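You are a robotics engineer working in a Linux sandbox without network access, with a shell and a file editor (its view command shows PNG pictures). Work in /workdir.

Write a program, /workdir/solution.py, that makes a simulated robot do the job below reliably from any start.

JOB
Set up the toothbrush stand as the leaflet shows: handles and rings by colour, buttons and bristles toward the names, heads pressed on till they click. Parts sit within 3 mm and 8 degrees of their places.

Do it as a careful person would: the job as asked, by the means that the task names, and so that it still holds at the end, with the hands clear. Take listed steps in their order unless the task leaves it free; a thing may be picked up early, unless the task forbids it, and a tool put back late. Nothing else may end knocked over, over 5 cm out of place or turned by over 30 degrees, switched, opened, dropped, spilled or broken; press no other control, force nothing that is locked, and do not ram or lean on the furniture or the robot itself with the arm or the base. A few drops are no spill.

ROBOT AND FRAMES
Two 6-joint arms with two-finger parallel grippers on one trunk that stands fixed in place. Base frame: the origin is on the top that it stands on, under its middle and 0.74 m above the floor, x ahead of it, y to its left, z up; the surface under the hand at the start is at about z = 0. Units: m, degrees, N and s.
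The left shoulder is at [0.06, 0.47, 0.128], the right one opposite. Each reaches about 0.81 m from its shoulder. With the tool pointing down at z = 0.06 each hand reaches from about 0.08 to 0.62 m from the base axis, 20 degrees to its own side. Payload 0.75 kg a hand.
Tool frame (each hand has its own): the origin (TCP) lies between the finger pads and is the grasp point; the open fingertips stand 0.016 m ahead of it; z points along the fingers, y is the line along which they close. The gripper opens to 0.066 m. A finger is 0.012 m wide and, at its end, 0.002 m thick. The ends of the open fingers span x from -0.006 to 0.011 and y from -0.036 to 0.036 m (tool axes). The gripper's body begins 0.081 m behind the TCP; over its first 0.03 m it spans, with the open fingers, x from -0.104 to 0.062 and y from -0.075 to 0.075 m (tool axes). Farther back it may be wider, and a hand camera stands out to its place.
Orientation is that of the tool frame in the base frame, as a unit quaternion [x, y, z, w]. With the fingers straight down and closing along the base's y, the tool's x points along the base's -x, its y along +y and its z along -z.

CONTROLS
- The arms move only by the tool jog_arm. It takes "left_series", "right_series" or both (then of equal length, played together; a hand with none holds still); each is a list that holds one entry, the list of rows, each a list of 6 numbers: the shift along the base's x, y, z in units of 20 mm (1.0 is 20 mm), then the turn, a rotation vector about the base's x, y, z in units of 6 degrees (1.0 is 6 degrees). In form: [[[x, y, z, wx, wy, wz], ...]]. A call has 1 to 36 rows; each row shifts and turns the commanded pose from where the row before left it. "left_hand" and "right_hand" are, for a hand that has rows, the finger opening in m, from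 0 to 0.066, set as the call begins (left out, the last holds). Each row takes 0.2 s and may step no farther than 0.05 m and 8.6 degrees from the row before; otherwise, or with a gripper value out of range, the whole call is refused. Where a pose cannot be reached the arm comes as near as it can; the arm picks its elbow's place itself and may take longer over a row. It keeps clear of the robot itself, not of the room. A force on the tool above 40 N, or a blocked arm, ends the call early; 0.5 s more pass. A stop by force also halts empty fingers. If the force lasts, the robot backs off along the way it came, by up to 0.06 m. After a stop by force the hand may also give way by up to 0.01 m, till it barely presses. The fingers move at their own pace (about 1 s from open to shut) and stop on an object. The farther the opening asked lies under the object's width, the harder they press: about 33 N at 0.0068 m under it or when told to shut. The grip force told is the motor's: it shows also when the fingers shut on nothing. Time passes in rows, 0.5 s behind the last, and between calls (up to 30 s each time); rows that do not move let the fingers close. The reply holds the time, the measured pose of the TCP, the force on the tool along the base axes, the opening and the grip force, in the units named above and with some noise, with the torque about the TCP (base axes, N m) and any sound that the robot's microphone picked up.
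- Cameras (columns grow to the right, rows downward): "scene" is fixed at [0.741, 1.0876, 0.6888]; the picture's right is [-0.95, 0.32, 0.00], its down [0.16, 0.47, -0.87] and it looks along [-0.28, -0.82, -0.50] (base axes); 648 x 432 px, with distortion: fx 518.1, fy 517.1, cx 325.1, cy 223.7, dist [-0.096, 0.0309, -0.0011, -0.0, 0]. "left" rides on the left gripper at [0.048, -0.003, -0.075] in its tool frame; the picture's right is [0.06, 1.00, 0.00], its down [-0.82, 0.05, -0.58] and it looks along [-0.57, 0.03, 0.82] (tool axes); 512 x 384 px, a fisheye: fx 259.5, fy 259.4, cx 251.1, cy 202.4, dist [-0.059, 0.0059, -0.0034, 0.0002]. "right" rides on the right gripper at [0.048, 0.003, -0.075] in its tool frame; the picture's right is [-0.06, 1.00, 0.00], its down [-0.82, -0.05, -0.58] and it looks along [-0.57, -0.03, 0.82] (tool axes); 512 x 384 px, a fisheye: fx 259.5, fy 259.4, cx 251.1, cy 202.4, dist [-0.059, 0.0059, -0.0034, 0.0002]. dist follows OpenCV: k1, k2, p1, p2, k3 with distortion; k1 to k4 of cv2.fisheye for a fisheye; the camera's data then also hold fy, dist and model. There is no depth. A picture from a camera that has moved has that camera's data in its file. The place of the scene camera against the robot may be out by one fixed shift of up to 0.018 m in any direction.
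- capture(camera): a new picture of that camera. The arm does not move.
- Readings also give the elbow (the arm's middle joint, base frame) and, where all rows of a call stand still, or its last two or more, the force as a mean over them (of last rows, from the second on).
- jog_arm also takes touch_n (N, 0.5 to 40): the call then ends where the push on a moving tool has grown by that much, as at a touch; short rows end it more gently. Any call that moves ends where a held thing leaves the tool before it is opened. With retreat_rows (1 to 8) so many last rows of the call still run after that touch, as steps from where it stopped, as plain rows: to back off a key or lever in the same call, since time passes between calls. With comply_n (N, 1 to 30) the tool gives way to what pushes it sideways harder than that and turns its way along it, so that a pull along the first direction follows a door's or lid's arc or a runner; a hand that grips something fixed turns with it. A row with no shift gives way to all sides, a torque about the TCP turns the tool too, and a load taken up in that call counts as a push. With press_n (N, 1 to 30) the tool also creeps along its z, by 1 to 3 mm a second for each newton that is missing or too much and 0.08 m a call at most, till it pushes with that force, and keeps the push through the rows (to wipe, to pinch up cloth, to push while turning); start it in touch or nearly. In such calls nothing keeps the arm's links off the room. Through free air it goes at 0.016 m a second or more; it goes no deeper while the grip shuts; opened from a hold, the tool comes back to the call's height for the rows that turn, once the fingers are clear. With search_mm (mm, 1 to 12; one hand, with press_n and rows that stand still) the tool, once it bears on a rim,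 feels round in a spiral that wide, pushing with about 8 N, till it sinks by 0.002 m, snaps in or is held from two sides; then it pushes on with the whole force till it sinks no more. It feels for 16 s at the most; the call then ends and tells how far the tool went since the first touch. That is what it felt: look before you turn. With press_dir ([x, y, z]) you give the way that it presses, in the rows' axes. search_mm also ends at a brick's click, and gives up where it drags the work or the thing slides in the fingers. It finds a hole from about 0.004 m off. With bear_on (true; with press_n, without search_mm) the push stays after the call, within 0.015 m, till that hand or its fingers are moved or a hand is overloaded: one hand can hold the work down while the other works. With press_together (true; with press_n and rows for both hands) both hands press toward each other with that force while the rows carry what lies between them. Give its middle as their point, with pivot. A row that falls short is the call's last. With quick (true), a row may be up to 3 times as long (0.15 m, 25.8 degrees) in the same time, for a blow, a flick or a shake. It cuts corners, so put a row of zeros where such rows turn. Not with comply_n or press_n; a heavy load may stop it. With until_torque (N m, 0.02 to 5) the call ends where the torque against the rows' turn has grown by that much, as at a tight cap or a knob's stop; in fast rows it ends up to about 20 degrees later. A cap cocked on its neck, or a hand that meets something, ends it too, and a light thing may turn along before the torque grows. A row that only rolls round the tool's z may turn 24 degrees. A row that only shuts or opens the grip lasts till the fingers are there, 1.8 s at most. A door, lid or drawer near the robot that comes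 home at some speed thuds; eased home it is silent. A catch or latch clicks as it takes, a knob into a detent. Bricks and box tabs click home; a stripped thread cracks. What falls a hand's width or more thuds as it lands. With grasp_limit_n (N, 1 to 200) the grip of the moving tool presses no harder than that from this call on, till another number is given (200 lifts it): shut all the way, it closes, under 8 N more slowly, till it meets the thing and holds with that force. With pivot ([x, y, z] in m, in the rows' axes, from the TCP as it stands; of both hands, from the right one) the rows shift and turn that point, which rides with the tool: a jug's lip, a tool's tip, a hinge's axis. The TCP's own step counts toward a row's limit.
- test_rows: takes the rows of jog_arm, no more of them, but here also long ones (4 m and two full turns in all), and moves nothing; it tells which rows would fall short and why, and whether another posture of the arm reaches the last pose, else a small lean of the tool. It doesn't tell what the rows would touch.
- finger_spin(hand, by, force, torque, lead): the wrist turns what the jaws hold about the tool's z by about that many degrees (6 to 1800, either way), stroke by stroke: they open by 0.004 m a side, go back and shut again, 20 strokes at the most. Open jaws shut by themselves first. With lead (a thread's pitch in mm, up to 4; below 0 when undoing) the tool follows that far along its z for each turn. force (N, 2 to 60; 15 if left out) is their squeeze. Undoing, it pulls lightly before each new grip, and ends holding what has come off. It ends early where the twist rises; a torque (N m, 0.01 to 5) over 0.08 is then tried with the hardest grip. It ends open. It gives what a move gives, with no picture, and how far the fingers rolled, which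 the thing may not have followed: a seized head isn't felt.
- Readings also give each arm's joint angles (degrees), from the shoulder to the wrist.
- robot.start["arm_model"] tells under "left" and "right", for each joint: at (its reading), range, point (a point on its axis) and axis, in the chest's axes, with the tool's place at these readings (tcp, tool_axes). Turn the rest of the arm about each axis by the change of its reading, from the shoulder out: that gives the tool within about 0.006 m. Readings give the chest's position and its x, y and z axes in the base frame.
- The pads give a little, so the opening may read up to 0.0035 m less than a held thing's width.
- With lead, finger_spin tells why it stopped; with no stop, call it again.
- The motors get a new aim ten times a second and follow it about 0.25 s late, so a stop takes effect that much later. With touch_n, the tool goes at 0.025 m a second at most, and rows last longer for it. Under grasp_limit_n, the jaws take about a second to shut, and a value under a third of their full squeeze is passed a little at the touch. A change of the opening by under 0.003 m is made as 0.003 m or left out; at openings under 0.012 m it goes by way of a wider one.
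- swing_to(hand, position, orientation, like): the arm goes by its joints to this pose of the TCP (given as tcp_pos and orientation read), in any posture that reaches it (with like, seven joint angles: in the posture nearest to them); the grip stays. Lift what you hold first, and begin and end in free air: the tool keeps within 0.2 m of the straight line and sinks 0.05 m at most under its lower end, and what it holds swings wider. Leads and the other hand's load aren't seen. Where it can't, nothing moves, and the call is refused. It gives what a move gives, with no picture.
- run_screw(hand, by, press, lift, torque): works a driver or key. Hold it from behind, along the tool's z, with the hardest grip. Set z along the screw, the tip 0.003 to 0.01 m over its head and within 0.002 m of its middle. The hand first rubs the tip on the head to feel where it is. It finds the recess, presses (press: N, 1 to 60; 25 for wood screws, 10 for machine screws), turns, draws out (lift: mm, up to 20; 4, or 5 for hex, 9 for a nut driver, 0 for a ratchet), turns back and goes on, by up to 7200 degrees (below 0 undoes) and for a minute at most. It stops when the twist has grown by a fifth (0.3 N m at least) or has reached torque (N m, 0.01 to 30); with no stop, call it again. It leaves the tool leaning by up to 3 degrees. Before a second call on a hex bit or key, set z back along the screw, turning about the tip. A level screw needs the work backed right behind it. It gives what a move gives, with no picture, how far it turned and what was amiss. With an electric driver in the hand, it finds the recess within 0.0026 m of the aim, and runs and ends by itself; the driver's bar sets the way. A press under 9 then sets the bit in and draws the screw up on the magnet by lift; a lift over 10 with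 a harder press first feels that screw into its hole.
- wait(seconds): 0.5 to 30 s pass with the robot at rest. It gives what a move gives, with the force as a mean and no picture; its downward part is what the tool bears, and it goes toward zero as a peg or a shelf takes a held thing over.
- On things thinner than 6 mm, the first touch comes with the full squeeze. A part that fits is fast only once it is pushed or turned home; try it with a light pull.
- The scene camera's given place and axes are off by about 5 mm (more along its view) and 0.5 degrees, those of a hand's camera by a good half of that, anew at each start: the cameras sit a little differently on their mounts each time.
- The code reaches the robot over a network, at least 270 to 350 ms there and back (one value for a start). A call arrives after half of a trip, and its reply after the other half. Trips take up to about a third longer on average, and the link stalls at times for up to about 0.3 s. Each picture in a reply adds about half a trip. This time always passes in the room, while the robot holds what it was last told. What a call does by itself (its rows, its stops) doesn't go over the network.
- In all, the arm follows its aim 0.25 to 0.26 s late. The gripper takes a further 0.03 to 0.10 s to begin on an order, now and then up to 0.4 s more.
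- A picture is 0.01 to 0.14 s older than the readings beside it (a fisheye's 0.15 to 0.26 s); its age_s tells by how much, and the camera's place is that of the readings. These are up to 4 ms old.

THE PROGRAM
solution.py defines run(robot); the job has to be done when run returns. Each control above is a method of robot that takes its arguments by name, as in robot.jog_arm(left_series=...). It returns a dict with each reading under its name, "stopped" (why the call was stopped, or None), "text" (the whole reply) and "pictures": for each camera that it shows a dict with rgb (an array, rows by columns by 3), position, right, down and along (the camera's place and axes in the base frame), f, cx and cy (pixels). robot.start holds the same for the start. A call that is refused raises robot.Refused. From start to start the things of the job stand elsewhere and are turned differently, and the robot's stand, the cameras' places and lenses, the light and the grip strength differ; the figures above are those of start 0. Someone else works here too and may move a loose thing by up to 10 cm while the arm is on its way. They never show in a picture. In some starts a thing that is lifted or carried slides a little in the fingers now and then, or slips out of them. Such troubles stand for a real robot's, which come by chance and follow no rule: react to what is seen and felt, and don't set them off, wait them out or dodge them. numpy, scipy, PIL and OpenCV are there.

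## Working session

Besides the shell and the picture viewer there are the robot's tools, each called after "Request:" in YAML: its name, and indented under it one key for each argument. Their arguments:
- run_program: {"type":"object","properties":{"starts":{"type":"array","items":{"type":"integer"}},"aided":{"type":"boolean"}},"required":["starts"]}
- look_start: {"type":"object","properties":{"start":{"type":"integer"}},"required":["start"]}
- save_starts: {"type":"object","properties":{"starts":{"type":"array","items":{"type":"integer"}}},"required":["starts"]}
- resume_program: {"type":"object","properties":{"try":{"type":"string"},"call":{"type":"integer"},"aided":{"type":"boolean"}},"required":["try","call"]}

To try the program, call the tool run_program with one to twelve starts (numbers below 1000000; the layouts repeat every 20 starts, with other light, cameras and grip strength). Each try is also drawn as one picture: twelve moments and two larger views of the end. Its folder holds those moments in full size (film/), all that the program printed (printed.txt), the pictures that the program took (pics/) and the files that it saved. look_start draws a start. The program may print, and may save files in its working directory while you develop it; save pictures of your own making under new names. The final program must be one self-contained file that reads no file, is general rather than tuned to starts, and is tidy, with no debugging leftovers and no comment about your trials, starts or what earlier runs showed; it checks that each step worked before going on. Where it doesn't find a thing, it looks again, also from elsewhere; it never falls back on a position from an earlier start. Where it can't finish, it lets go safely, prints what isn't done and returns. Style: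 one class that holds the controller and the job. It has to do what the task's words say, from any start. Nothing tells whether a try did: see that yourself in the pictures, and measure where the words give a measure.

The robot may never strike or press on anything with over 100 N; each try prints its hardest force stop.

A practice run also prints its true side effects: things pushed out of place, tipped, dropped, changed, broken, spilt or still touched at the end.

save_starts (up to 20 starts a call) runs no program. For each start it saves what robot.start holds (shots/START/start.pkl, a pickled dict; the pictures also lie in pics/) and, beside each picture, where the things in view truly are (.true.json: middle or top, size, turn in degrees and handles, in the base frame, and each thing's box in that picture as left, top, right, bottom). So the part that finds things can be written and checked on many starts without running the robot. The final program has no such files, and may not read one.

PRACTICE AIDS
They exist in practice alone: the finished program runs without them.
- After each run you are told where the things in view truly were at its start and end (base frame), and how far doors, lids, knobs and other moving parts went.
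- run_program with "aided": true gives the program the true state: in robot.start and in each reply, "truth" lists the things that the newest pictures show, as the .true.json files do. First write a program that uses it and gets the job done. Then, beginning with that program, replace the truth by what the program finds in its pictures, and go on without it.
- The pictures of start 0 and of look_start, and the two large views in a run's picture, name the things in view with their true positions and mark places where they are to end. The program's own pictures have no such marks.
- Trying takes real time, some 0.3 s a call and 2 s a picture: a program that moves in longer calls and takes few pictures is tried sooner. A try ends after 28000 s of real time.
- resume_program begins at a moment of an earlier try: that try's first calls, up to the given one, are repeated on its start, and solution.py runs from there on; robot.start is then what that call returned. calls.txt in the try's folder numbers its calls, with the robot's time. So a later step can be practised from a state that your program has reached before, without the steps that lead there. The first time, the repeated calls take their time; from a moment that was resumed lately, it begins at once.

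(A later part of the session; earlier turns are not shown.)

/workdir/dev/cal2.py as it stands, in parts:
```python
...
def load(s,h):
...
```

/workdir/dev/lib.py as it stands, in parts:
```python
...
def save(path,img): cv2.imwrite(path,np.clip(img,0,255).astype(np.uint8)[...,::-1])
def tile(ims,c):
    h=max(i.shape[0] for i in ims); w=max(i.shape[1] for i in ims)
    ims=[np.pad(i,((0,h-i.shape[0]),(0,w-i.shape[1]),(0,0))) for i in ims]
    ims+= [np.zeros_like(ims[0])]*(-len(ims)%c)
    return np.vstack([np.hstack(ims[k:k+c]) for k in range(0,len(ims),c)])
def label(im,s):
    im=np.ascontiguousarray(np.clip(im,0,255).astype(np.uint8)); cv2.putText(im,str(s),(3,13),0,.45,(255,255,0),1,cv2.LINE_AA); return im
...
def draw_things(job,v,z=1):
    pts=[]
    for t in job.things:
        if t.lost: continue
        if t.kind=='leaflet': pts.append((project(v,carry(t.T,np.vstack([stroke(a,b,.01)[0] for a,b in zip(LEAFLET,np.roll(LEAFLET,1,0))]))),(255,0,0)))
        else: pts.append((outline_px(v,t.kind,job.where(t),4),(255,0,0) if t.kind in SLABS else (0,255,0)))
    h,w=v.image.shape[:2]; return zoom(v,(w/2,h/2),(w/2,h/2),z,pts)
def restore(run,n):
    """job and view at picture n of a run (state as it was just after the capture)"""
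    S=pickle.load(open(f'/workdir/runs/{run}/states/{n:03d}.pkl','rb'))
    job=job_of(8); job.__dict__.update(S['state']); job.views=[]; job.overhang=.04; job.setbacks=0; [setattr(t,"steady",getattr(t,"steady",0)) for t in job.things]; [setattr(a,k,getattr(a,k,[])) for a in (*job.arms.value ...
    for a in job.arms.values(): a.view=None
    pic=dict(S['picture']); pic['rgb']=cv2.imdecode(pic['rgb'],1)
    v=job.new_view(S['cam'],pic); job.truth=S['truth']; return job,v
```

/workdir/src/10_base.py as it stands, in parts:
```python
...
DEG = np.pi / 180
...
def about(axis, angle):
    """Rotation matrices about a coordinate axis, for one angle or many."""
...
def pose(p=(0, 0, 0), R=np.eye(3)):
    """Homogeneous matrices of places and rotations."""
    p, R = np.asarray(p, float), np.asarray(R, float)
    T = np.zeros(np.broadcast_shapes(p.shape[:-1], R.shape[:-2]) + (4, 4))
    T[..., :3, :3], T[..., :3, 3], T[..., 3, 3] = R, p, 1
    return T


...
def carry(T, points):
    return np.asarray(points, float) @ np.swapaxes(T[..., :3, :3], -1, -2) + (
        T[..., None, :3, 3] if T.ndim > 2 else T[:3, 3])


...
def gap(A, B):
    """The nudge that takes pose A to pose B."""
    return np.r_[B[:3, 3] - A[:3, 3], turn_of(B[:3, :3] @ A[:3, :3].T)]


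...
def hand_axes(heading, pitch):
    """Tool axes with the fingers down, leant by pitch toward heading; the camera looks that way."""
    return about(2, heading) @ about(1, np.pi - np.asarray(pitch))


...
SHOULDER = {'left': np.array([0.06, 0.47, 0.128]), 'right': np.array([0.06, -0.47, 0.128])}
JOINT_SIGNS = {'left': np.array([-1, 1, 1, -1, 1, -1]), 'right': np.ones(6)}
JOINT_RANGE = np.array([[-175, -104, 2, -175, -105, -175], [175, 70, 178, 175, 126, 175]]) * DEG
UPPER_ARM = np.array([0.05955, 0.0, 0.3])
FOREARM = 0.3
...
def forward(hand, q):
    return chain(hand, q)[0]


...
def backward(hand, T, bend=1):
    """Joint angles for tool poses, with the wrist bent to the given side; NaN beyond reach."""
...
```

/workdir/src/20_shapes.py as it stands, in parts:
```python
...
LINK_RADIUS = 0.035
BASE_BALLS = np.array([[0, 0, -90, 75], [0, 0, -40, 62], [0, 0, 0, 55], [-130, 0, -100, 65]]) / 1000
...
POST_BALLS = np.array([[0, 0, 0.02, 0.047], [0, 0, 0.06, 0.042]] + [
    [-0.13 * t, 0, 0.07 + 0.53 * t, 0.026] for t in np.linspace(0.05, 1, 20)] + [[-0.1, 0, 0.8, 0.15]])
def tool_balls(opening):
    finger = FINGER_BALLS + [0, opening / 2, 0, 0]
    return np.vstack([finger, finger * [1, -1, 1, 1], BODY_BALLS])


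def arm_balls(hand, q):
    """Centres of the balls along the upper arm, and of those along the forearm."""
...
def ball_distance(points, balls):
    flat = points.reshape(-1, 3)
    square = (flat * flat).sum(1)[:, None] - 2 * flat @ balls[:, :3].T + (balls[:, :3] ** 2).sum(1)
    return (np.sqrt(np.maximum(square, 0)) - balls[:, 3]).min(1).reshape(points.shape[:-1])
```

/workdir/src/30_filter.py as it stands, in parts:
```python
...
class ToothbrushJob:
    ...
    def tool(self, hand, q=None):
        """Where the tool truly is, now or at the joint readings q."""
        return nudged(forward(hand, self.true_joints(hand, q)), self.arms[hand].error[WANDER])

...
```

```bash
cd /workdir && cat dev/trace.py dev/lib.py dev/t_plan.py /tmp/t11.py; cat dev/aid.py | head -60
```

```text
# ---- dev: tracing of the whole job
import functools, traceback, os, copy
def _truth_for(job, thing):
    L = [t for t in job.robot.last_truth if kind_of(t) == thing.kind and (thing.kind not in ('handle', 'ring') or t['name'].startswith(thing.hue))]
    c = carry(job.where(thing), [0, 0, LENGTH.get(thing.kind, 0) / 2])
    return min(L, key=lambda t: np.linalg.norm(np.array(t['centre']) - c), default=None), c
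def _err(job, thing):
    t, c = _truth_for(job, thing); T = job.where(thing)
    if not t: return ''
    if thing.kind == 'head': c = carry(T, [0, -.0025, .04])
    if thing.kind in SLABS: c = carry(T, [0, 0, SLABS[thing.kind][2] / 2])
    if thing.kind == 'handle': c = carry(T, [0, 0, .074])
    if thing.kind == 'leaflet': c = c + .133 * UP
    s = 'e%s' % ((c - t['centre']) * 1e3).round().astype(int).tolist()
    if thing.kind in FACED + ('stand',): s += 'y%.0f' % (wrap(yaw_of(T) - t['yaw'] * DEG) / DEG)
    if t['tilt'] > 1 or tilt_of(T) > 2 * DEG: s += 't%.0f/%d' % (tilt_of(T) / DEG, t['tilt'])
    return s.replace(' ', '')
def _short(job, t): return (t.hue[0] if t.kind in ('handle', 'ring') else '') + t.kind[:4] + (str(job.heads.index(t)) if t.kind == 'head' else '') + '*' * bool(t.hand)
def _arg(job, a):
    if isinstance(a, str): return a
    if isinstance(a, Record) and hasattr(a, 'kind'): return _short(job, a)
    return ''
def _wrap(name, after=None):
    inner = getattr(ToothbrushJob, name)
    def f(job, *a, **k):
        if not after: LOG('%d [%ds] %s' % (len(job.robot.log), time.time() - _T0, name), *[_arg(job, x) for x in a])
        r = inner(job, *a, **k)
        if after: after(job, r, *a, **k)
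        return r
    setattr(ToothbrushJob, name, f)
_T0 = time.time(); _N = [0]
for _n in ('survey', 'calibrate', 'bring', 'study', 'pick', 'let_go', 'set_down', 'fit_in', 'feel_in', 'press_home', 'recover', 'put_aside'): _wrap(_n)
def _plan(job, p, part, *a, **k):
    LOG('   plan', _short(job, part), p.hand, 'final' if p.final else 'relay %s' % p.target[:2, 3].round(3), 'pitch', round(np.arccos(np.clip(-p.G[2, 2], -1, 1)) / DEG * (-1 if p.G[2, 0] > 0 else 1)), 'w', p.width, 'worth %.2f' % p.worth)
_wrap('plan', _plan)
_wrap('find', lambda job, r, t, views: LOG('   find', _short(job, t), r, len(views), 'score %.2f' % job._score, t.T[:3, 3].round(3), _err(job, t) if r else ''))
_wrap('search', lambda job, r, *a: setattr(job, '_score', r[1]))
def _facing(job, r, view, t, miss, spread): job._faces.append('%s:%+.0f~%.1f%s' % (_short(job, t), miss / DEG, spread / DEG, '' if r else '!'))
_wrap('take_facing', _facing)
_wrap('face_head', lambda job, r, views, h: LOG('   face_head %.2f' % r, _err(job, h)))
def _snap(job, camera):
    _N[0] += 1; os.makedirs('states', exist_ok=True)
    arms = {h: Record(**{k: v for k, v in vars(a).items() if k != 'view'}) for h, a in job.arms.items()}
    S = {k: v for k, v in vars(job).items() if k not in ('robot', 'views', 'arms', 'reading')}; S['arms'] = arms; S['reading'] = {k: v for k, v in job.reading.items() if k != 'pictures'}
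    pic = dict(job.robot.picture); pic['rgb'] = cv2.imencode('.png', np.asarray(pic['rgb']))[1]
    pickle.dump(dict(state=S, cam=camera, picture=pic, truth=job.robot.last_truth, call=len(job.robot.log)), open('states/%03d.pkl' % _N[0], 'wb'))
_wrap('capture', lambda job, v, camera: _snap(job, camera))
_track = ToothbrushJob.track
def _tracked(job, view, *wanted):
    job._faces = []
    for t in job.things: t.report = ()
    try: _track(job, view, *wanted)
    finally:
        out = []
        for t in job.things:
            if t.verdict != HIDDEN or t in wanted or t.hand:
                main = t in wanted or t.hand or t.kind == 'stand' or t.verdict == GONE
                rep = ','.join('%.2f' % x if i < 3 else '%d' % x for i, x in enumerate(t.report))
                out.append('%s:%s' % (_short(job, t), t.verdict[0].upper()) + ('(%s)%s' % (rep, _err(job, t)) if main else ''))
        LOG('   #%d %s' % (_N[0], view.name[0]), *out, *job._faces)
ToothbrushJob.track = _tracked
def _line(job, r, hand, T, point=PAD, step=0, force=0, touching=False, **k):
    part = job.arms[hand].load
    if touching and part and job.offset(part)[0] < .01:
        o = job.offset(part); LOG('      %d touch F%d aside %s above %.1f lean %.1f yaw %.1f miss %s' % (len(job.robot.log), force, (job.aside(part)[:2] * 1e3).round(1), o[1] * 1e3, o[2] / DEG, o[3] / DEG, (job.miss(hand, T, point) * 1e3).round(1)), job.reading[hand + '_ft_force'], job.reading[hand + '_gripper_width'])
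_wrap('line', _line)
_wrap('fingers', lambda job, r, hand, w, *a: w == 0 and LOG('   shut', job.arms[hand].opening, job.reading[hand + '_finger_force']))
_study = ToothbrushJob.study
def _studied(job, part):
    _study(job, part); LOG('   in_place', _short(job, part), job.in_place(part), (np.array(job.offset(part)) * [1e3, 1e3, 57.3, 57.3]).round(1), part.facing, _err(job, part))
ToothbrushJob.study = _studied
class Abort(BaseException): pass
_SB = []
def _note(job, e):
    LOG('SETBACK', len(job.robot.log), e); _SB.append(str(e)[:40])
    if not isinstance(e, Setback): LOG(traceback.format_exc()); _SB.append('EXC')
    if len(_SB) > MAX_SETBACKS: raise Abort
ToothbrushJob.note = _note
MAX_SETBACKS = 12
def run(robot):
    robot = Tap(robot); job = ToothbrushJob(robot); job._faces = []
    try: job.do_job()
    except Abort: print('aborted')
    except Exception:
        LOG(traceback.format_exc()); print(traceback.format_exc()[-300:])
    LOG('END', len(robot.log), _N[0], '%ds' % (time.time() - _T0)); print(len(robot.log), _N[0], '%ds' % (time.time() - _T0), _SB[:6])
    pickle.dump(robot.log, open('log.pkl', 'wb'))
import os,sys,pickle,json,glob,time
import numpy as np
_src=''.join(open(f).read() for f in sorted(glob.glob('/workdir/src/*.py')))+open('/workdir/dev/aid.py').read().replace("open('trace.txt', 'w')","sys.stdout")
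_f='/tmp/_sol%d.py'%(hash(_src)%1000*0+os.getpid()%4); open(_f,'w').write(_src)
exec(compile(_src,_f,'exec'))
def start_of(i): return pickle.load(open(f'/workdir/shots/{i}/start.pkl','rb'))
def truth_of(i,cams=('scene','left','right')):
    out=[]
    for c in cams:
        for t in json.load(open(f'/workdir/shots/{i}/pics/000_{c}.true.json'))['things']:
            if not any(t['name']==o['name'] and t['centre']==o['centre'] for o in out): out.append(t)
    return out
def job_of(i):
    class R: start=start_of(i); Refused=Exception
    return ToothbrushJob(R)
def save(path,img): cv2.imwrite(path,np.clip(img,0,255).astype(np.uint8)[...,::-1])
def tile(ims,c):
    h=max(i.shape[0] for i in ims); w=max(i.shape[1] for i in ims)
    ims=[np.pad(i,((0,h-i.shape[0]),(0,w-i.shape[1]),(0,0))) for i in ims]
    ims+= [np.zeros_like(ims[0])]*(-len(ims)%c)
    return np.vstack([np.hstack(ims[k:k+c]) for k in range(0,len(ims),c)])
def label(im,s):
    im=np.ascontiguousarray(np.clip(im,0,255).astype(np.uint8)); cv2.putText(im,str(s),(3,13),0,.45,(255,255,0),1,cv2.LINE_AA); return im
def shot_view(s):
    v=Record(name=s['cam'],image=s['image'].astype(np.float32),T=s['T'],focal=s['focal'],centre=s['centre'],dist=s['dist'],fisheye=s['fisheye'])
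    v.blocked=np.zeros(v.image.shape[:2],np.uint8); v.depth=v.blocked+9.; return v
def zoom(v,c,half,z,pts=()):
    x0,y0=int(c[0]-half[0]),int(c[1]-half[1])
    M=np.array([[z,0,-x0*z+(z-1)/2],[0,z,-y0*z+(z-1)/2]],float)
    im=cv2.warpAffine(np.clip(v.image,0,255).astype(np.uint8),M,(int(2*half[0]*z),int(2*half[1]*z)),flags=cv2.INTER_CUBIC)
    for uv,col in pts:
        for p in np.reshape(uv,(-1,2)):
            q=M@np.r_[p,1]
            if np.abs(q).max()<5000: cv2.circle(im,(int(q[0]*8),int(q[1]*8)),8,col,-1,cv2.LINE_AA,3)
    return im
def outline_px(v,kind,T,px=2.5):
    eye=carry(inverse(T),v.T[:3,3]); return project(v,carry(T,outline(kind,eye,px*np.linalg.norm(eye)/v.focal[0])[0]))
def rect(v,T,half,z0,z1,res,grid=.005,facing=None):
    eye=carry(inverse(T),v.T[:3,3]); b=np.arctan2(eye[1],eye[0]) if facing is None else facing; side=np.array([-np.sin(b),np.cos(b),0])
    u=np.arange(-half,half,res); z=np.arange(z1,z0,-res)
    im=sample(v.image,project(v,carry(T,u[None,:,None]*side+z[:,None,None]*UP))); im=np.ascontiguousarray(np.clip(im*255/np.percentile(im,99.5),0,255).astype(np.uint8))
    for k in np.arange(np.ceil(z0/grid),z1/grid):
        r=int(round((z1-k*grid)/res)); im[min(r,len(im)-1),::4]=(255,0,0)
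        if k%2==0: cv2.putText(im,'%d'%round(k*grid*1e3),(0,r),0,.4,(255,255,0))
    for k in np.arange(-2,3): 
        c=int(round((half+k*grid)/res))
        if 0<=c<im.shape[1]: im[::4,c]=(255,0,0)
    return im
def shots(run): return pickle.load(open(f'/workdir/runs/{run}/log.pkl','rb'))['shots']
def fake_job(s):
    """a job whose arm stands as in this shot, with exact camera"""
    job=job_of(8); h=s['cam']; a=job.arms[h]; a.q=backward(h,s['tool']); a.opening=s['opening']; a.mount=inverse(s['tool'])@s['T']
    job.arms[HANDS[h=='left']].q=PARKED; job.covariance*=1e-3; T=s['T']
    v=job.new_view(h,dict(rgb=s['image'],position=T[:3,3],right=T[:3,0],down=T[:3,1],along=T[:3,2],f=s['focal'][0],fy=s['focal'][1],cx=s['centre'][0],cy=s['centre'][1],dist=s['dist'],model='fisheye'))
    return job,v
def kind_name(n): return n.split()[-1]
RECS=sorted(glob.glob('/workdir/runs/01[46]_start*/rec.pkl'))
def merged(lists):
    out=[]
    for L in lists:
        for t in L:
            if kind_of(t) and not any(t['name']==o['name'] and np.linalg.norm(np.subtract(t['centre'],o['centre']))<.01 for o in out): out.append(t)
    return out
def layout_truth(i):
    L=[truth_of(k) for k in (i%20,i%20+40)]
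    for f in RECS:
        if int(f.split('start')[1].split('/')[0])%20==i%20: d=pickle.load(open(f,'rb')); L+=[x['truth'] for x in d['rec']]
    return merged(L)
def rec_job(f):
    d=pickle.load(open(f,'rb'))
    class R: start=d['start']; Refused=Exception
    return ToothbrushJob(R),d['rec']
def replay(job,x):
    for h,(q,o) in x['stances'].items(): job.arms[h].q,job.arms[h].opening=q,o
    return job.new_view(x['cam'],x['picture'])
LT=pickle.load(open('/workdir/dev/layouts.pkl','rb'))
def true_things(i):
    j=job_of(8); j.things=[]; from_truth(j,LT[i%20]); return j.things
def err(t,T,i):
    c=carry(T,[0,0,LENGTH.get(t.kind,0)/2]); L=[o for o in true_things(i) if o.name==t.name]
    if not L: return 'tilt %.0f at %s (no truth)'%(tilt_of(T)/DEG,c.round(3))
    o=min(L,key=lambda o:np.linalg.norm((o.T[:3,3]-c)[:2])); y=wrap(yaw_of(T)-yaw_of(o.T))
    if t.kind in('block','board'): y=wrap(2*y)/2
    return '%.0fmm'%(np.linalg.norm((o.T[:3,3]-c)[:2])*1e3)+(' y%.0f'%(y/DEG) if t.kind not in PROFILES else ' t%.0f'%(tilt_of(T)/DEG)*int(tilt_of(T)>0))
def draw_things(job,v,z=1):
    pts=[]
    for t in job.things:
        if t.lost: continue
        if t.kind=='leaflet': pts.append((project(v,carry(t.T,np.vstack([stroke(a,b,.01)[0] for a,b in zip(LEAFLET,np.roll(LEAFLET,1,0))]))),(255,0,0)))
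        else: pts.append((outline_px(v,t.kind,job.where(t),4),(255,0,0) if t.kind in SLABS else (0,255,0)))
    h,w=v.image.shape[:2]; return zoom(v,(w/2,h/2),(w/2,h/2),z,pts)
def restore(run,n):
    """job and view at picture n of a run (state as it was just after the capture)"""
    S=pickle.load(open(f'/workdir/runs/{run}/states/{n:03d}.pkl','rb'))
    job=job_of(8); job.__dict__.update(S['state']); job.views=[]; job.overhang=.04; job.setbacks=0; [setattr(t,"steady",getattr(t,"steady",0)) for t in job.things]; [setattr(a,k,getattr(a,k,[])) for a in (*job.arms.values(),job.scene) for k in ("trail","barred","blues")]; [setattr(t,"excused",getattr(t,"excused",False)) for t in job.things]
    for a in job.arms.values(): a.view=None
    pic=dict(S['picture']); pic['rgb']=cv2.imdecode(pic['rgb'],1)
    v=job.new_view(S['cam'],pic); job.truth=S['truth']; return job,v
exec(open('/workdir/dev/lib.py').read())
def true_job(i):
    job=job_of(i); job.ceiling=0; job.table=np.array([[-.1,-.59],[.72,.59]])
    for h in HANDS: job.arms[h].q=PARKED.copy()
    free=list(job.things)
    for o in sorted(true_things(i),key=lambda o:o.kind=='ring'):
        t=next(t for t in free if t.name==o.name); free.remove(t); job.reset(t,o.T,np.zeros(6)); t.facing=t.fits=2
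        if t.kind=='ring':
            r=[x for x in LT[i] if x['name'].startswith(t.hue+' marker')][0]
            if 5<r['tilt']<170: t.T=job.resting('ring',np.array([[*r['centre'][:2],{2:yaw_of(job.board.T),4:yaw_of(job.board.T)+np.pi/2,15:yaw_of(job.board.T),5:yaw_of(job.board.T)+2.2}[i],r['tilt']*DEG,0]]))[0]
    return job
def desc(part,p):
    z=p.G[:3,2]; pitch=np.arccos(-z[2])*(-1 if p.G[2,0]>0 else 1)
    return '%s%s%d%s(%.2f)'%(p.hand[0].upper(),'' if p.final else '>',round(pitch/DEG),'c'*int(p.width==.0086),p.worth)
if __name__=='__main__':
  for i in map(int,sys.argv[1:]):
    job=true_job(i); t0=time.time(); out=[]
    near=min(HANDS,key=lambda h:np.linalg.norm(SHOULDER[h]-job.stand.T[:3,3]))
    order=sorted(range(4),key=lambda k:-np.linalg.norm(job.goal(job.handles[k])[:3,3]-SHOULDER[near]))
    for k,hd in zip(order,job.heads): hd.holder,hd.seat=job.handles[k],HEAD_SEAT*UP
    for part in [job.handles[k] for k in order]+[job.rings[k] for k in order]+job.heads+[job.cup]:
        s=part.kind[0]+':'
        for n in range(4):
            try: p=job.plan(part)
            except Setback: s+='NONE'; break
            s+=desc(part,p); part.T=upright(p.target[:3,3]*[1,1,0],yaw_of(p.target))
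            if p.final: break
        job.reset(part,job.goal(part),np.zeros(6),base=part.holder); out.append(s)
    print(i,'%.0fs'%(time.time()-t0),*out,flush=True)
exec(open('/workdir/dev/lib.py').read())
def parts(hand,q,op):
    b=tool_balls(op); tool=carry(forward(hand,q),b[:,:3]); upper,fore=arm_balls(hand,q)
    ua=np.linalg.norm(tool[:,None]-upper,axis=-1).min(-1)-LINK_RADIUS-b[:,3]
    fb=np.linalg.norm(tool[:,:2]-SHOULDER[hand][:2],axis=-1)
    plate=np.hypot(np.maximum(fb-.105,0),np.maximum(tool[:,2]-.012,0))-b[:,3]
    base=ball_distance(tool-SHOULDER[hand],BASE_BALLS)-b[:,3]
    post=ball_distance(tool,POST_BALLS)-b[:,3]
    return np.round([ua.min(),plate.min(),base.min(),post.min()],3),(b[ua.argmin(),:3],b[base.argmin(),:3])
rows=[]
for f in sorted(glob.glob('/workdir/runs/01[789]*/log.pkl')):
    for k,(n,kw,r,_) in enumerate(pickle.load(open(f,'rb'))):
        if n!='jog_arm': continue
        h='right' if 'right_series' in kw else 'left'
        q=np.array(r[h+'_joint angles'])[[0,1,3,4,5,6]]*JOINT_SIGNS[h]*DEG
        p,w=parts(h,q,r[h+'_gripper_width'])
        if 'meet the robot' in r['text']: print(f[14:25],k,(q/DEG).round(),p,w)
        else: rows.append(p)
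rows=np.array(rows); print(np.sort(rows,0)[[0,2,5,10,20,50]])


# ================= development only =================
import pickle, sys, time
np.set_printoptions(precision=4, suppress=True, linewidth=170)
class Tap:
    def __init__(s, robot):
        s.r = robot; s.start = robot.start; s.Refused = robot.Refused; s.log = []; s.truth = {}; s.note(robot.start); s.tag = ''
        if len(s.start.get('pictures') or {}) < 3:
            s.start = dict(robot.wait(seconds=.5)); s.start['pictures'] = {}; s.start['truth'] = []
            for c in ('scene', 'left', 'right'):
                r = robot.capture(camera=c); s.start['pictures'][c] = r['pictures'][c]
                s.start['truth'] += [t for t in r.get('truth', []) if not any(o['name'] == t['name'] and o['centre'] == t['centre'] for o in s.start['truth'])]
    def note(s, r):
        s.last_truth = r.get('truth', [])
    def __getattr__(s, name):
        def f(**kw):
            r = getattr(s.r, name)(**kw); s.log.append((name, kw, {k: v for k, v in r.items() if k != 'pictures'}, s.tag))
            if 'truth' in r: s.note(r)
            if name == 'capture': s.picture = r['pictures'][kw['camera']]
            if name == 'jog_arm':
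                extra = [l for l in r['text'].split('\n') if not l.startswith(('clock', 'left_', 'right_', 'chest', 'left joints allow', 'right joints allow', 'stops so far', 'hardest press'))]
                if extra: LOG('   TEXT', len(s.log), extra)
            return r
        return f
_logf = open('trace.txt', 'w')
def LOG(*a):
    print(*a, file=_logf, flush=True)
KIND = {'stand': 'stand', 'handle block': 'block', 'peg board': 'board', 'leaflet': 'leaflet', 'brush handle': 'handle', 'marker ring': 'ring', 'brush head': 'head', 'rinse cup': 'cup'}
def kind_of(t):
    return next((v for k, v in KIND.items() if t['name'].endswith(k)), None)
def from_truth(job, truth):
    for t in truth:
        k = kind_of(t)
        if not k: continue
        c = np.array(t['centre']); c[2] = t['foot_top_z'][0]; T = upright(c, t['yaw'] * DEG)
        if k == 'head': T = T @ pose([0, 0.0025, 0])
        job.reset(job.new_thing(k, t['name'].split()[0] if k in ('handle', 'ring') else None), T, [.0005, .0005, .0001, .001, .001, .006])
    kinds = [t.kind for t in job.things]
    if 'block' not in kinds:
        H = [t for t in job.things if t.kind == 'handle']; P = np.array([t.T[:3, 3] for t in H]); d = np.linalg.svd(P - P.mean(0))[2][0]
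        job.reset(job.new_thing('block'), upright(P.mean(0) * [1, 1, 0], np.arctan2(d[1], d[0]) + np.pi / 2), [.002] * 6)
    if 'board' not in kinds:
        H = [t for t in job.things if t.kind == 'head']; P = np.array([t.T[:3, 3] for t in H])
        job.reset(job.new_thing('board'), upright(P.mean(0) * [1, 1, 0], yaw_of(H[0].T)) @ pose([-0.028, 0, 0]), [.002] * 6)
def tr(job, name, near=None):
    L = [t for t in job.robot.last_truth if name in t['name']]
    if near is not None: L = sorted(L, key=lambda t: np.linalg.norm(np.array(t['centre']) - near))[:1]
    return [(t['centre'], t['yaw'], t['tilt'], t['foot_top_z']) for t in L]
MM = np.array([1e3, 1e3, 1e3, 57.3, 57.3, 57.3])
```

```bash
cd /workdir && sed -i 's#runs/01\[789\]\*#runs/0[12][7890]*#' /tmp/t11.py && OMP_NUM_THREADS=1 python /tmp/t11.py; python - <<'E'
import pickle
L=pickle.load(open('/workdir/runs/020_start68/log.pkl','rb'))
for k in (459,466,475,482,489):
    n,kw,r,_=L[k]; print(k,r['right_tcp_pos'],r['right_joint angles'],r['right_elbow'])
print(L[459][2]['text'])
E
```

```text
459 [0.0508, -0.3382, 0.1009] [142.8, -6.2, 0.0, 145.1, -29.9, 93.0, 155.8] [0.0381, -0.454, 0.433]
466 [0.0478, -0.3374, 0.0965] [142.7, -4.4, 0.0, 144.5, -29.4, 92.4, -23.0] [0.031, -0.4482, 0.4319]
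475 [0.05, -0.336, 0.0904] [133.7, -19.3, 0.0, 147.1, -25.5, 82.8, 144.9] [0.09, -0.5012, 0.4308]
482 [0.045, -0.3371, 0.0943] [134.9, -20.3, 0.0, 146.6, -24.8, 83.7, -34.9] [0.0941, -0.5039, 0.4298]
489 [0.0506, -0.3385, 0.1011] [144.7, 2.7, 0.0, 143.8, -30.9, 97.0, 161.2] [0.0002, -0.4269, 0.4249]
clock: 1345.4
left_tcp_pos: [0.3138, 0.4631, 0.4409]
left_orientation: [0.023, 0.967, -0.012, 0.253]
left_ft_force: [-0.3, -1.8, -3.8]
left_ft_torque: [0.01, -0.09, 0.07]
left_gripper_width: 0.0299
left_finger_force: 0.0
left_joint angles: [-0.1, -25.5, 0.0, 76.0, 2.1, 100.2, -2.0]
left_elbow: [-0.0151, 0.4701, 0.4239]
right_tcp_pos: [0.0508, -0.3382, 0.1009]
right_orientation: [-0.001, 0.874, -0.012, 0.485]
right_ft_force: [-1.7, 1.1, 3.1]
right_ft_torque: [-0.12, -0.12, 0.04]
right_gripper_width: 0.0299
right_finger_force: 0.0
right_joint angles: [142.8, -6.2, 0.0, 145.1, -29.9, 93.0, 155.8]
right_elbow: [0.0381, -0.454, 0.433]
right hand out of reach, approached as far as the arm can: row 9 (row 9: the arm would meet the robot's body; short by 0.004 m and 0.0 degrees)
right joints allow a turn about the tool's z of: [0.0, -100.0]
chest position: [0.0, -0.0001, 0.1281]
chest axes: [[1.0, 0.0, 0.0], [0.0, 1.0, 0.0], [0.0, 0.0, 1.0]]Traceback (most recent call last):
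  File "/tmp/t11.py", line 12, in <module>
    for k,(n,kw,r,_) in enumerate(pickle.load(open(f,'rb'))):
          ^^^^^^^^^^
ValueError: too many values to unpack (expected 4)
```

```bash
cd /workdir && cat > /tmp/v1.py <<'E'
exec(open('/workdir/dev/lib.py').read())
ims=[]
for n in (135,141,150,151,152,153,155,163,164,165,166,172):
    job,v=restore('020_start68',n); ims.append(label(draw_things(job,v,0.8),n))
save('/tmp/a.png',tile(ims,4))
E
OMP_NUM_THREADS=1 python /tmp/v1.py
```

```text
(no output)
```

View /tmp/a.png

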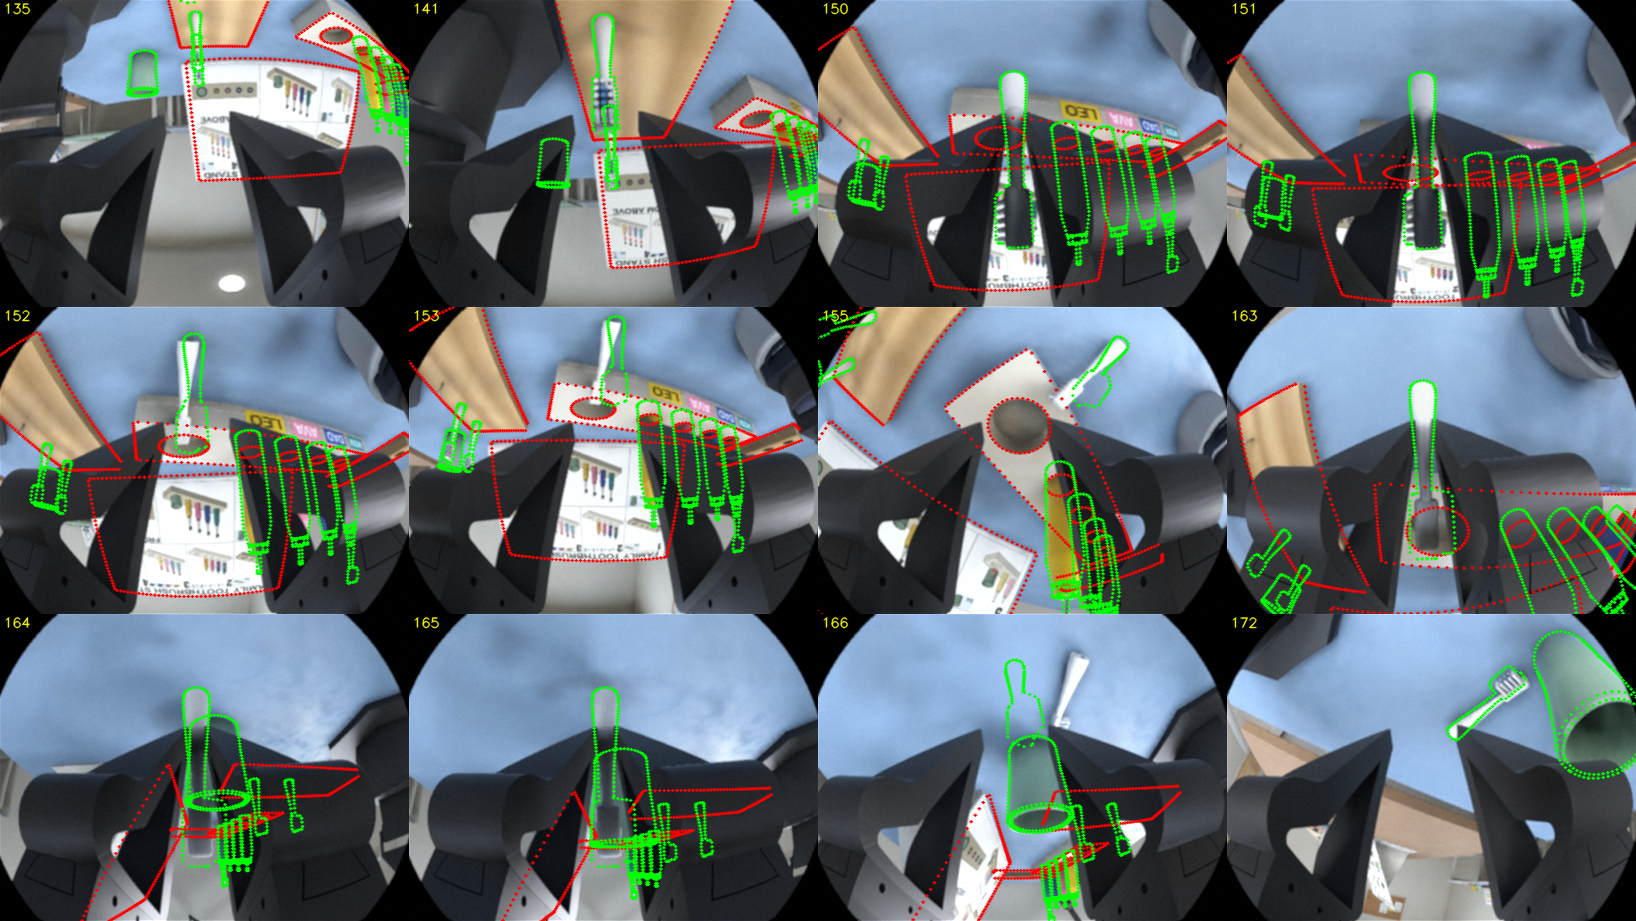

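```bash
cd /workdir && cat dev/calls.py; python dev/calls.py 020_start68 511 519 | cut -c1-260
```

```text
import pickle,sys,numpy as np
L=pickle.load(open(f'/workdir/runs/{sys.argv[1]}/log.pkl','rb'))
for i in range(int(sys.argv[2])-1,int(sys.argv[3])):
    n,kw,r,_=L[i]
    if n!='jog_arm': print(i+1,n,kw.get('camera','')); continue
    h='left' if 'left_series' in kw else 'right'; rows=np.array(kw[h+'_series'][0])
    extra=[l[:230] for l in r['text'].split('\n') if not l.startswith(('clock','left_','right_','chest','left joints allow','right joints allow','stops so far', 'hardest press'))]
    print(i+1,h[0],len(rows),r[h+'_tcp_pos'],np.array(r[h+'_joint angles'])[[0,1,3,4,5,6]].round().astype(int),r[h+'_ft_force'],r[h+'_gripper_width'],*extra)
511 capture right
512 r 12 [0.0537, -0.1413, 0.0493] [110  10 121 -36  63 126] [0.5, 1.8, 2.4] 0.0082
513 capture right
514 r 5 [0.0535, -0.1419, 0.0404] [110  12 121 -36  63 126] [1.4, -3.1, 0.5] 0.0082
515 r 7 [0.0535, -0.1406, 0.0371] [110  12 121 -36  62 127] [1.8, -5.2, 9.7] 0.0082
516 r 3 [0.0536, -0.1407, 0.0371] [110  12 121 -36  62 127] [2.4, -2.7, -0.6] 0.0082
517 r 6 [0.0537, -0.1408, 0.0372] [110  12 121 -36  62 127] [1.4, -1.6, 0.0] 0.0303
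518 r 15 [0.053, -0.1404, 0.0825] [110   6 118 -34  69 122] [0.2, -0.4, -4.6] 0.0303
519 capture right
```

```bash
cd /workdir && export OMP_NUM_THREADS=1; (python dev/t_plan.py 0 1 2 3 4 5 6 7 8 9 > /tmp/p0.txt &  python dev/t_plan.py 10 11 12 13 14 15 16 17 18 19 > /tmp/p1.txt; wait); cat /tmp/p0.txt /tmp/p1.txt | sed 's/([-0-9.]*)/&/g'
```

```text
0 35s h:R15(1.12) h:R15(1.50) h:R15(1.50) h:R15(1.50) r:L40(1.32) r:L50(0.86) r:L>10(1.07)R10(1.47) r:L>20(1.02)R20(1.42) h:L>10(0.89)R50(1.29) h:L>10(1.05)R20(1.45) h:L>10(1.10)R10(1.50) h:L>10(1.10)R10(1.50) c:L30(1.42)
1 6s h:L15(1.14) h:L30(1.42) h:L15(1.50) h:L15(1.50) r:R10(1.47) r:L-10(1.42) r:R0(1.47) r:R-10(1.34) h:R10(1.50) h:R10(1.50) h:R20(1.45) h:R40(0.85) c:L60(0.79)
2 20s h:R30(0.95) h:R30(1.42) h:R30(1.42) h:R45(1.34) r:L10(1.47) r:L10(1.47) r:L20(1.42) r:L60(0.39) h:L20(1.06) h:L>30(1.00)R10(1.50) h:L>40(0.94)R10(1.50) h:L>30(1.00)R10(1.50) c:L15(1.50)
3 13s h:L0(1.42) h:L15(1.50) h:L0(1.42) h:R45(1.34) r:R0(1.47) r:R0(1.47) r:R0(1.47) r:R0(1.47) h:R40(0.84) h:R>30(1.00)R10(1.50) h:R20(1.42) h:R10(1.50) c:R15(1.50)
4 19s h:R15(1.12) h:R60(1.26) h:R15(1.50) h:R60(1.26) r:L0(1.47) r:L0(1.47) r:L60(0.58) r:L30(1.37) h:L10(1.37) h:L>30(1.00)R10(1.50) h:L>40(0.94)R20(1.45) h:L>30(1.00)R20(1.45) c:L15(1.50)
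5 3s h:R30(0.96) h:R30(0.76) h:R30(1.42) h:R30(1.42) r:L60(0.32) r:L60(0.79) r:L30(1.34) r:L20(1.42) h:L60c(0.44) h:L60c(0.52) h:L30c(0.37) h:L30c(0.70) c:L15(1.50)
6 12s h:R-45(0.74) h:R15(1.22) h:R30(1.42) h:R45(1.34) r:L0(1.47) r:L-10(1.38) r:L0(1.47) r:L-20(1.37) h:L10(1.50) h:L10(1.50) h:L40(1.34) h:L80(1.06) c:L>30(1.02)R30(1.42)
7 15s h:L15(1.02) h:L15(1.50) h:L45(1.34) h:L15(1.50) r:R0(1.47) r:R0(1.38) r:R20(1.42) r:L20(1.42) h:R40(1.17) h:R40(0.62) h:R>10(1.10)L10(1.50) h:R>10(1.10)L10(1.50) c:R15(1.50)
8 16s h:L0(1.42) h:L15(1.50) h:L15(1.50) h:L45(1.23) r:L10(1.47) r:R10(1.47) r:R0(1.47) r:R0(1.47) h:R>60(0.73)L10(1.50) h:R>30(1.00)L10(1.50) h:R20(1.39) h:R10(1.50) c:R15(1.50)
9 115s h:R15(1.14) h:R15(1.42) h:R15(1.50) h:R15(1.50) r:L30(1.37) r:L40(1.32) r:L50(0.52) r:L>30(-2.40)L>30(-2.40)L>20(-2.40)L>30(-2.40) h:L30c(0.67) h:L45c(0.20) h:L>10(-2.40)L>30(0.68)R50(1.12) h:L>40(0.94)R20(1.45) c:L15(1.50)
10 4s h:R0(1.42) h:R15(1.16) h:R15(1.16) h:R30(0.88) r:L40(1.32) r:L30(1.34) r:L20(1.42) r:L10(1.47) h:L45c(0.36) h:L40(1.20) h:L30(1.40) h:L20(1.45) c:L15(1.50)
11 16s h:L0(1.42) h:L15(1.44) h:L15(1.50) h:L15(1.25) r:R20(1.42) r:L10(1.47) r:R0(1.47) r:R0(1.47) h:R>60(0.73)L20(1.42) h:R>30(1.00)L10(1.50) h:R10(1.30) h:R10(1.50) c:R15(1.50)
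12 17s h:L0(1.34) h:L15(1.50) h:L30(1.42) h:L15(1.50) r:R10(1.47) r:R10(1.47) r:L30(1.37) r:L10(1.44) h:R40(1.34) h:R60(0.43) h:R>10(1.10)L10(1.50) h:R>10(1.10)L10(1.50) c:L15(1.50)
13 60s h:R15(1.18) h:R15(1.50) h:R15(1.50) h:R15(1.50) r:L40(1.32) r:L50(0.95) r:L>30(0.09)R30(0.74) r:L>20(1.02)R10(1.47) h:L45c(0.60) h:L>40(0.16)R45c(0.56) h:L>10(0.47)R60(0.94) h:L>10(0.66)R60(1.10) c:L30(1.42)
14 27s h:R0(1.42) h:R15(1.50) h:R15(1.50) h:R15(1.50) r:L30(1.37) r:L40(1.24) r:R30(1.26) r:L>10(1.02)R20(1.42) h:L40(1.27) h:L>10(1.00)R30(1.40) h:L>10(0.89)R20(1.32) h:L>10(1.10)R10(1.50) c:L30(1.42)
15 12s h:L0(1.42) h:L30(1.32) h:L15(1.50) h:R45(1.34) r:R30(1.37) r:R50(0.69) r:R-30(1.32) r:R10(1.47) h:R>40(0.94)L10(1.50) h:R>30(1.00)L10(1.50) h:R10(1.50) h:R10(1.50) c:R15(1.50)
16 11s h:L0(1.42) h:R45(1.34) h:L15(1.44) h:R45(1.34) r:R10(1.47) r:R0(1.47) r:R0(1.47) r:R0(1.47) h:R50(1.01) h:R>30(1.00)R20(1.45) h:R10(1.34) h:R10(1.50) c:R15(1.50)
17 32s h:R75(1.19) h:R15(1.50) h:R15(1.50) h:R15(1.50) r:L20(1.42) r:L30(1.37) r:L40(1.01) r:L50(0.65) h:L40(1.24) h:L>10(0.64)L60(1.08) h:L>10(-0.57)L>60(0.39)R60(0.88) h:L>50(0.05)R60(0.58) c:L15(1.50)
18 32s h:R75(1.19) h:R15(1.50) h:R15(1.50) h:R15(1.50) r:L30(1.37) r:L50(0.59) r:L50(0.79) r:L>10(1.07)R10(1.47) h:L60c(0.32) h:L>10(0.79)L70(1.19) h:L>10(0.32)R60(0.83) h:L>20(1.05)R10(1.50) c:L30(1.42)
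19 20s h:R0(1.41) h:R15(1.50) h:R15(1.50) h:R15(1.50) r:L40(1.31) r:L50(1.13) r:R50(1.26) r:L>30(0.92)R10(1.47) h:L45c(0.60) h:L>10(0.94)R40(1.34) h:L>10(0.89)R50(1.29) h:L>30(1.00)R10(1.50) c:L30(1.42)
```

```bash
cd /workdir && sed -n 1,135p src/30_filter.py
```

```text
# ---------------------------------------------------------------- the controller and the job

FAR = 9.0
FITTED, THERE, HIDDEN, GONE = 'fitted', 'there', 'hidden', 'gone'
OFFSETS, FLEX, MOUNT, WANDER = slice(0, 6), slice(6, 9), slice(9, 15), slice(15, 21)
FLEXING = [1, 2, 4]
WANDER_SPREAD = np.array([0.0004] * 3 + [0.15 * DEG] * 3)
ARM_SPREAD = np.r_[np.array([1.5, 0.8, 0.8, 3, 2.5, 1.5]) * DEG, np.array([0.05, 0.2, 0.4]) * DEG,
                   [0.004] * 3, [0.35 * DEG] * 3, WANDER_SPREAD]
SAG = np.array([0, 0.13, 0.16, 0.6, 0.5, 0]) * DEG
FRICTION = np.array([0.29, 0.1, 0.45, 0.08, 0.1, 0.36]) * DEG
FRICTION_PER_LOAD = np.array([0, 0.075, 0, 0.2, 0, 0]) * DEG
JOINT_SETS = (np.arange(1, 64)[:, None] >> np.arange(6) & 1).astype(bool)
PARKED = np.array([0, -25, 75, 0, 100, 0]) * DEG
HEIGHTS = {'leaflet': 0.275, 'stand': 0.04, 'block': 0.04, 'board': 0.04, 'cup': 0.08, 'handle': 0.16, 'ring': 0.02, 'head': 0.095}
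SLIDE_ON_TABLE = np.array([0.002, 0.002, 0.0001, 0.0005, 0.0005, 1.2 * DEG])
SLIDE_IN_SEAT = np.array([0.0007, 0.0007, 0.0015, DEG, DEG, DEG])
SLIDE_IN_HAND = np.array([0.002, 0.0003, 0.002, DEG, 3 * DEG, 1.5 * DEG])
SLIDE_IN_GRASP = np.array([0.0003, 0.003, 0.0003, 1.5 * DEG, 0.8 * DEG, 1.5 * DEG])
BASES = np.array([[0.0, -0.59], [0.15, 0.59]])


class ToothbrushJob:
    """Holds the robot, what is known of the table, and the steps of the job.

    One Kalman filter holds the poses of all things together with what is wrong in the readings of
    the arms and in the places of the cameras. Every picture is fitted with the known outlines and
    fed to it, so the arms grow more exact as the work goes on.
    """

    def __init__(self, robot):
        self.robot = robot
        self.reading = robot.start
        self.covariance = np.zeros((0, 0))
        self.things = []
        self.table = np.array([[-0.35, -0.59], [0.75, 0.59]])
        self.ceiling, self.overhang = HEIGHTS['leaflet'], 0.04
        self.random = np.random.default_rng(0)
        self.arms = {hand: self.new_arm(hand) for hand in HANDS}
        for hand in HANDS:
            self.guess_aim(hand)
        self.scene = Record(error=np.zeros(6), slot=self.new_slot([0.009] * 3 + [0.6 * DEG] * 3), blues=[], light=4.9)
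        self.stand, self.leaflet, self.board, self.block, self.cup = map(
            self.new_thing, ('stand', 'leaflet', 'board', 'block', 'cup'))
        self.handles, self.rings = ([self.new_thing(kind, colour) for colour in COLOURS] for kind in ('handle', 'ring'))
        self.heads = [self.new_thing('head') for _ in COLOURS]
        for part, seat in zip(self.handles + [self.cup], SEATS['stand']):
            part.holder, part.seat = self.stand, seat
        for ring, handle in zip(self.rings, self.handles):
            ring.holder, ring.seat = handle, SHOULDER_Z * UP
        self.views, self.given_up, self.setbacks = [], [], 0

    # ------------------------------------------------------------ the filter

    def new_slot(self, spread):
        n = len(self.covariance)
        self.covariance = np.pad(self.covariance, (0, len(spread)))
        self.covariance[n:, n:] = np.diag(np.square(spread))
        return slice(n, n + len(spread))

    def new_arm(self, hand):
        read = self.read_pose(hand)
        q = self.read_joints(hand)
        return Record(error=np.zeros(21), slot=self.new_slot(ARM_SPREAD), q=q,
                      mount=inverse(read) @ self.given_pose(self.robot.start['pictures'][hand]),
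                      aim=None, lag=None, doubt=None, opening=self.reading[hand + '_gripper_width'],
                      pictured=None, view=None, load=None, trail=[], barred=[], blues=[], light=4.9)

    def new_thing(self, kind, colour=None):
        thing = Record(slot=self.new_slot(np.zeros(6)), name=f'{colour} {kind}' if colour else kind, kind=kind,
                       hue=colour or HUE_OF[kind], T=pose(-UP), hand=None, base=None, lost=True, fits=0, facing=0,
                       verdict=HIDDEN, missed=0, steady=0, excused=False, rest=None, holder=None, seat=None, clicked=False)
        self.things.append(thing)
        return thing

    def reset(self, thing, T, spread, base=None):
        """Gives a thing a new resting pose, tied to that of its base if it has one."""
        thing.T, thing.hand, thing.base, thing.lost, thing.missed = T, None, base, False, 0
        self.covariance[thing.slot, :] = self.covariance[:, thing.slot] = 0
        if base:
            tie = lever(T[:3, 3] - base.T[:3, 3])
            self.covariance[thing.slot, :] = tie @ self.covariance[base.slot, :]
            self.covariance[:, thing.slot] = self.covariance[:, base.slot] @ tie.T
        self.loosen(thing, spread)

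    def attach(self, part, hand, grip):
        """Notes that a part now rides with a tool, whose pads have drawn its point grip to their middle."""
        tool, change = self.tool(hand), np.eye(len(self.covariance))
        change[part.slot] -= lever(part.T[:3, 3] - tool[:3, 3]) @ self.tool_slope(hand)
        change[part.slot] = np.kron(np.eye(2), tool[:3, :3].T) @ change[part.slot]
        self.covariance = change @ self.covariance @ change.T
        part.rest, part.T, part.hand, part.base = part.T, inverse(tool) @ part.T, hand, None
        self.arms[hand].load = part
        self.loosen(part, SLIDE_IN_GRASP)
        H, spread = np.zeros((2, len(self.covariance))), np.array([0.0002, 0.5 * DEG])
        H[:, part.slot] = lever(part.T[:3, :3] @ grip)[1], np.r_[0, 0, 0, np.cross(part.T[:3, 2], [0, 1, 0])]
        self.correct(H / spread[:, None], -np.array([carry(part.T, grip)[1], part.T[1, 2]]) / spread)

    def relocate(self, thing, T, spread, base):
        """Notes that a thing has come to rest at T, and all that sits on it with it."""
        moved = T @ inverse(thing.rest if thing.hand else thing.T)
        self.reset(thing, T, spread, base)
        for rider in self.riders(thing)[1:]:
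            self.reset(rider, moved @ rider.T, [0.001] * 3 + [DEG] * 3, rider.base)

    def riders(self, thing):
        """A thing and all that sits on it."""
        return [thing] + [rider for other in self.things if other.base is thing for rider in self.riders(other)]

    def bases(self, thing):
        """All that a thing sits on, from the top down."""
        return [thing.base] + self.bases(thing.base) if thing.base else []

    def loosen(self, thing, spread):
        """Doubts the pose of a thing along with those of its riders; a held thing turns about the pads."""
        ties = np.zeros((len(self.covariance), 6))
        for rider in [thing] if thing.hand else self.riders(thing):
            ties[rider.slot] = lever(rider.T[:3, 3] - (PAD if thing.hand else thing.T[:3, 3])) * spread
        self.covariance += ties @ ties.T
        thing.steady = 0

    def correct(self, H, miss):
        """Takes in measurements that are scaled to a spread of one."""
        PH = self.covariance @ H.T
        gain = np.linalg.solve(H @ PH + np.eye(len(miss)), PH.T).T
        step = gain @ miss
        self.covariance = self.covariance - gain @ PH.T
        self.covariance = (self.covariance + self.covariance.T) / 2
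        for owner in (*self.arms.values(), self.scene):
            owner.error = owner.error + step[owner.slot]
        for thing in self.things:
            thing.T = nudged(thing.T, step[thing.slot])
```

```bash
cd /workdir && grep -n "def read_joints" -A4 src/30_filter.py && grep -n "def read_pose" -A4 src/30_filter.py && cat > dev/exp5.py <<'E'

import pickle, time
PARKED = np.array([0, -25, 75, 0, 100, 0]) * DEG
def selfdist(hand, q, op):
    b = tool_balls(op); tool = carry(forward(hand, q), b[:, :3]); upper, fore = arm_balls(hand, q)
    ua = (np.linalg.norm(tool[:, None] - upper, axis=-1).min(-1) - LINK_RADIUS - b[:, 3]).min()
    base = (ball_distance(tool - SHOULDER[hand], BASE_BALLS) - b[:, 3]).min()
    post = min((ball_distance(tool, POST_BALLS) - b[:, 3]).min(), ball_distance(fore, POST_BALLS).min() - LINK_RADIUS)
    return ua, base, post, (tool[:, 2] - b[:, 3]).min()
def run(robot):
    hand = 'right' if robot.start['left_tcp_pos'][1] * 1e4 % 2 < 1 else 'left'
    hand = HAND_OF(robot)
    r = robot.jog_arm(**{hand + '_series': [[[0, 0, 1, 0, 0, 0]] * 8 + [[0] * 6] * 6], hand + '_hand': 0.03})
    q0 = np.array(r[hand + '_joint angles'])[[0, 1, 3, 4, 5, 6]] * JOINT_SIGNS[hand] * DEG
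    rng = np.random.default_rng(5 + (hand == 'left')); out = []; t0 = time.time(); n = 0
    lo = np.maximum(JOINT_RANGE[0] + 6 * DEG, np.array([-180, -180, 24, -180, 14, -180]) * DEG); hi = JOINT_RANGE[1] - 6 * DEG
    while time.time() - t0 < 420 and len(out) < 1500:
        kind = rng.choice(3, p=[.55, .3, .15])
        a, rad = rng.uniform(-np.pi, np.pi), rng.uniform(.05, .3)
        p = (SHOULDER[hand] * [1, 1, 0] if kind < 2 else 0) + np.array([rad * np.cos(a), rad * np.sin(a), rng.uniform(0.01, .3 if kind else .14)])
        if abs(p[1]) > .55: continue
        R = hand_axes(rng.uniform(-np.pi, np.pi), rng.uniform(-80, 80) * DEG) @ about(0, rng.normal(0, .1))
        q = backward(hand, pose(p, R))
        if not np.all((q > lo) & (q < hi)): continue
        if about(1, q[1])[0] @ UPPER_ARM + FOREARM * np.sin(q[1] + q[2]) < .08: continue
        d = selfdist(hand, q, .03)
        if d[3] < -.005 or not -.03 < d[[1, 0, 2][kind]] < .005: continue
        high = q.copy(); high[1] -= 12 * DEG; high[2] = min(q[2] - 25 * DEG, 110 * DEG)
        if kind == 2: high[0] *= .5
        mid = high.copy(); mid[1:3] = PARKED[1:3]
        if min(selfdist(hand, high, .03)[:3]) < .045: continue
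        Q = np.vstack([np.linspace(q0, mid, 8)[1:], np.linspace(mid, high, 3)[1:], np.linspace(high, q, 28)[1:]])
        T = forward(hand, np.vstack([q0, Q])); T[0] = pose(r[hand + '_tcp_pos'], Rotation.from_quat(r[hand + '_orientation']).as_matrix())
        rows = [(gap(A, B) / np.array([.02] * 3 + [6 * DEG] * 3)).tolist() for A, B in zip(T[:-1], T[1:])]
        try: a = robot.test_rows(**{hand + '_series': [rows]})
        except robot.Refused as e: a = dict(text='REFUSED ' + str(e))
        out.append((kind, Q, a['text']))
        if len(out) < 3: print({k: v for k, v in a.items() if k != 'pictures'})
    print(hand, len(out), time.time() - t0); pickle.dump((hand, r, out), open('guard.pkl', 'wb'))
def HAND_OF(robot): return 'right' if robot.start['left_tcp_pos'][1] > .7 else 'left'
E
cat src/10_base.py src/20_shapes.py dev/exp5.py > solution.py; python - <<'E'
import pickle
for i in range(20): print(i,pickle.load(open(f'/workdir/shots/{i}/start.pkl','rb'))['left_tcp_pos'][1],end='; ')
E
```

```text
203:    def read_joints(self, hand):
204-        q = np.array(self.reading[hand + '_joint angles'])[[0, 1, 3, 4, 5, 6]] * JOINT_SIGNS[hand] * DEG
205-        weight = np.array([1e4] * 3 + [1e3] * 3)
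206-        A = np.vstack([jacobian(hand, q) * weight[:, None], 2e3 * np.eye(6)])
207-        miss = np.r_[gap(forward(hand, q), self.read_pose(hand)) * weight, np.zeros(6)]
200:    def read_pose(self, hand):
201-        return pose(self.reading[hand + '_tcp_pos'], Rotation.from_quat(self.reading[hand + '_orientation']).as_matrix())
202-
203-    def read_joints(self, hand):
204-        q = np.array(self.reading[hand + '_joint angles'])[[0, 1, 3, 4, 5, 6]] * JOINT_SIGNS[hand] * DEG
0 0.736; 1 0.0767; 2 0.2128; 3 0.4712; 4 0.3052; 5 0.2219; 6 0.2356; 7 0.4691; 8 0.4686; 9 0.1566; 10 0.7024; 11 0.4683; 12 0.0826; 13 0.2126; 14 0.1859; 15 0.4715; 16 -0.0041; 17 0.2093; 18 0.1487; 19 0.7356; 
```

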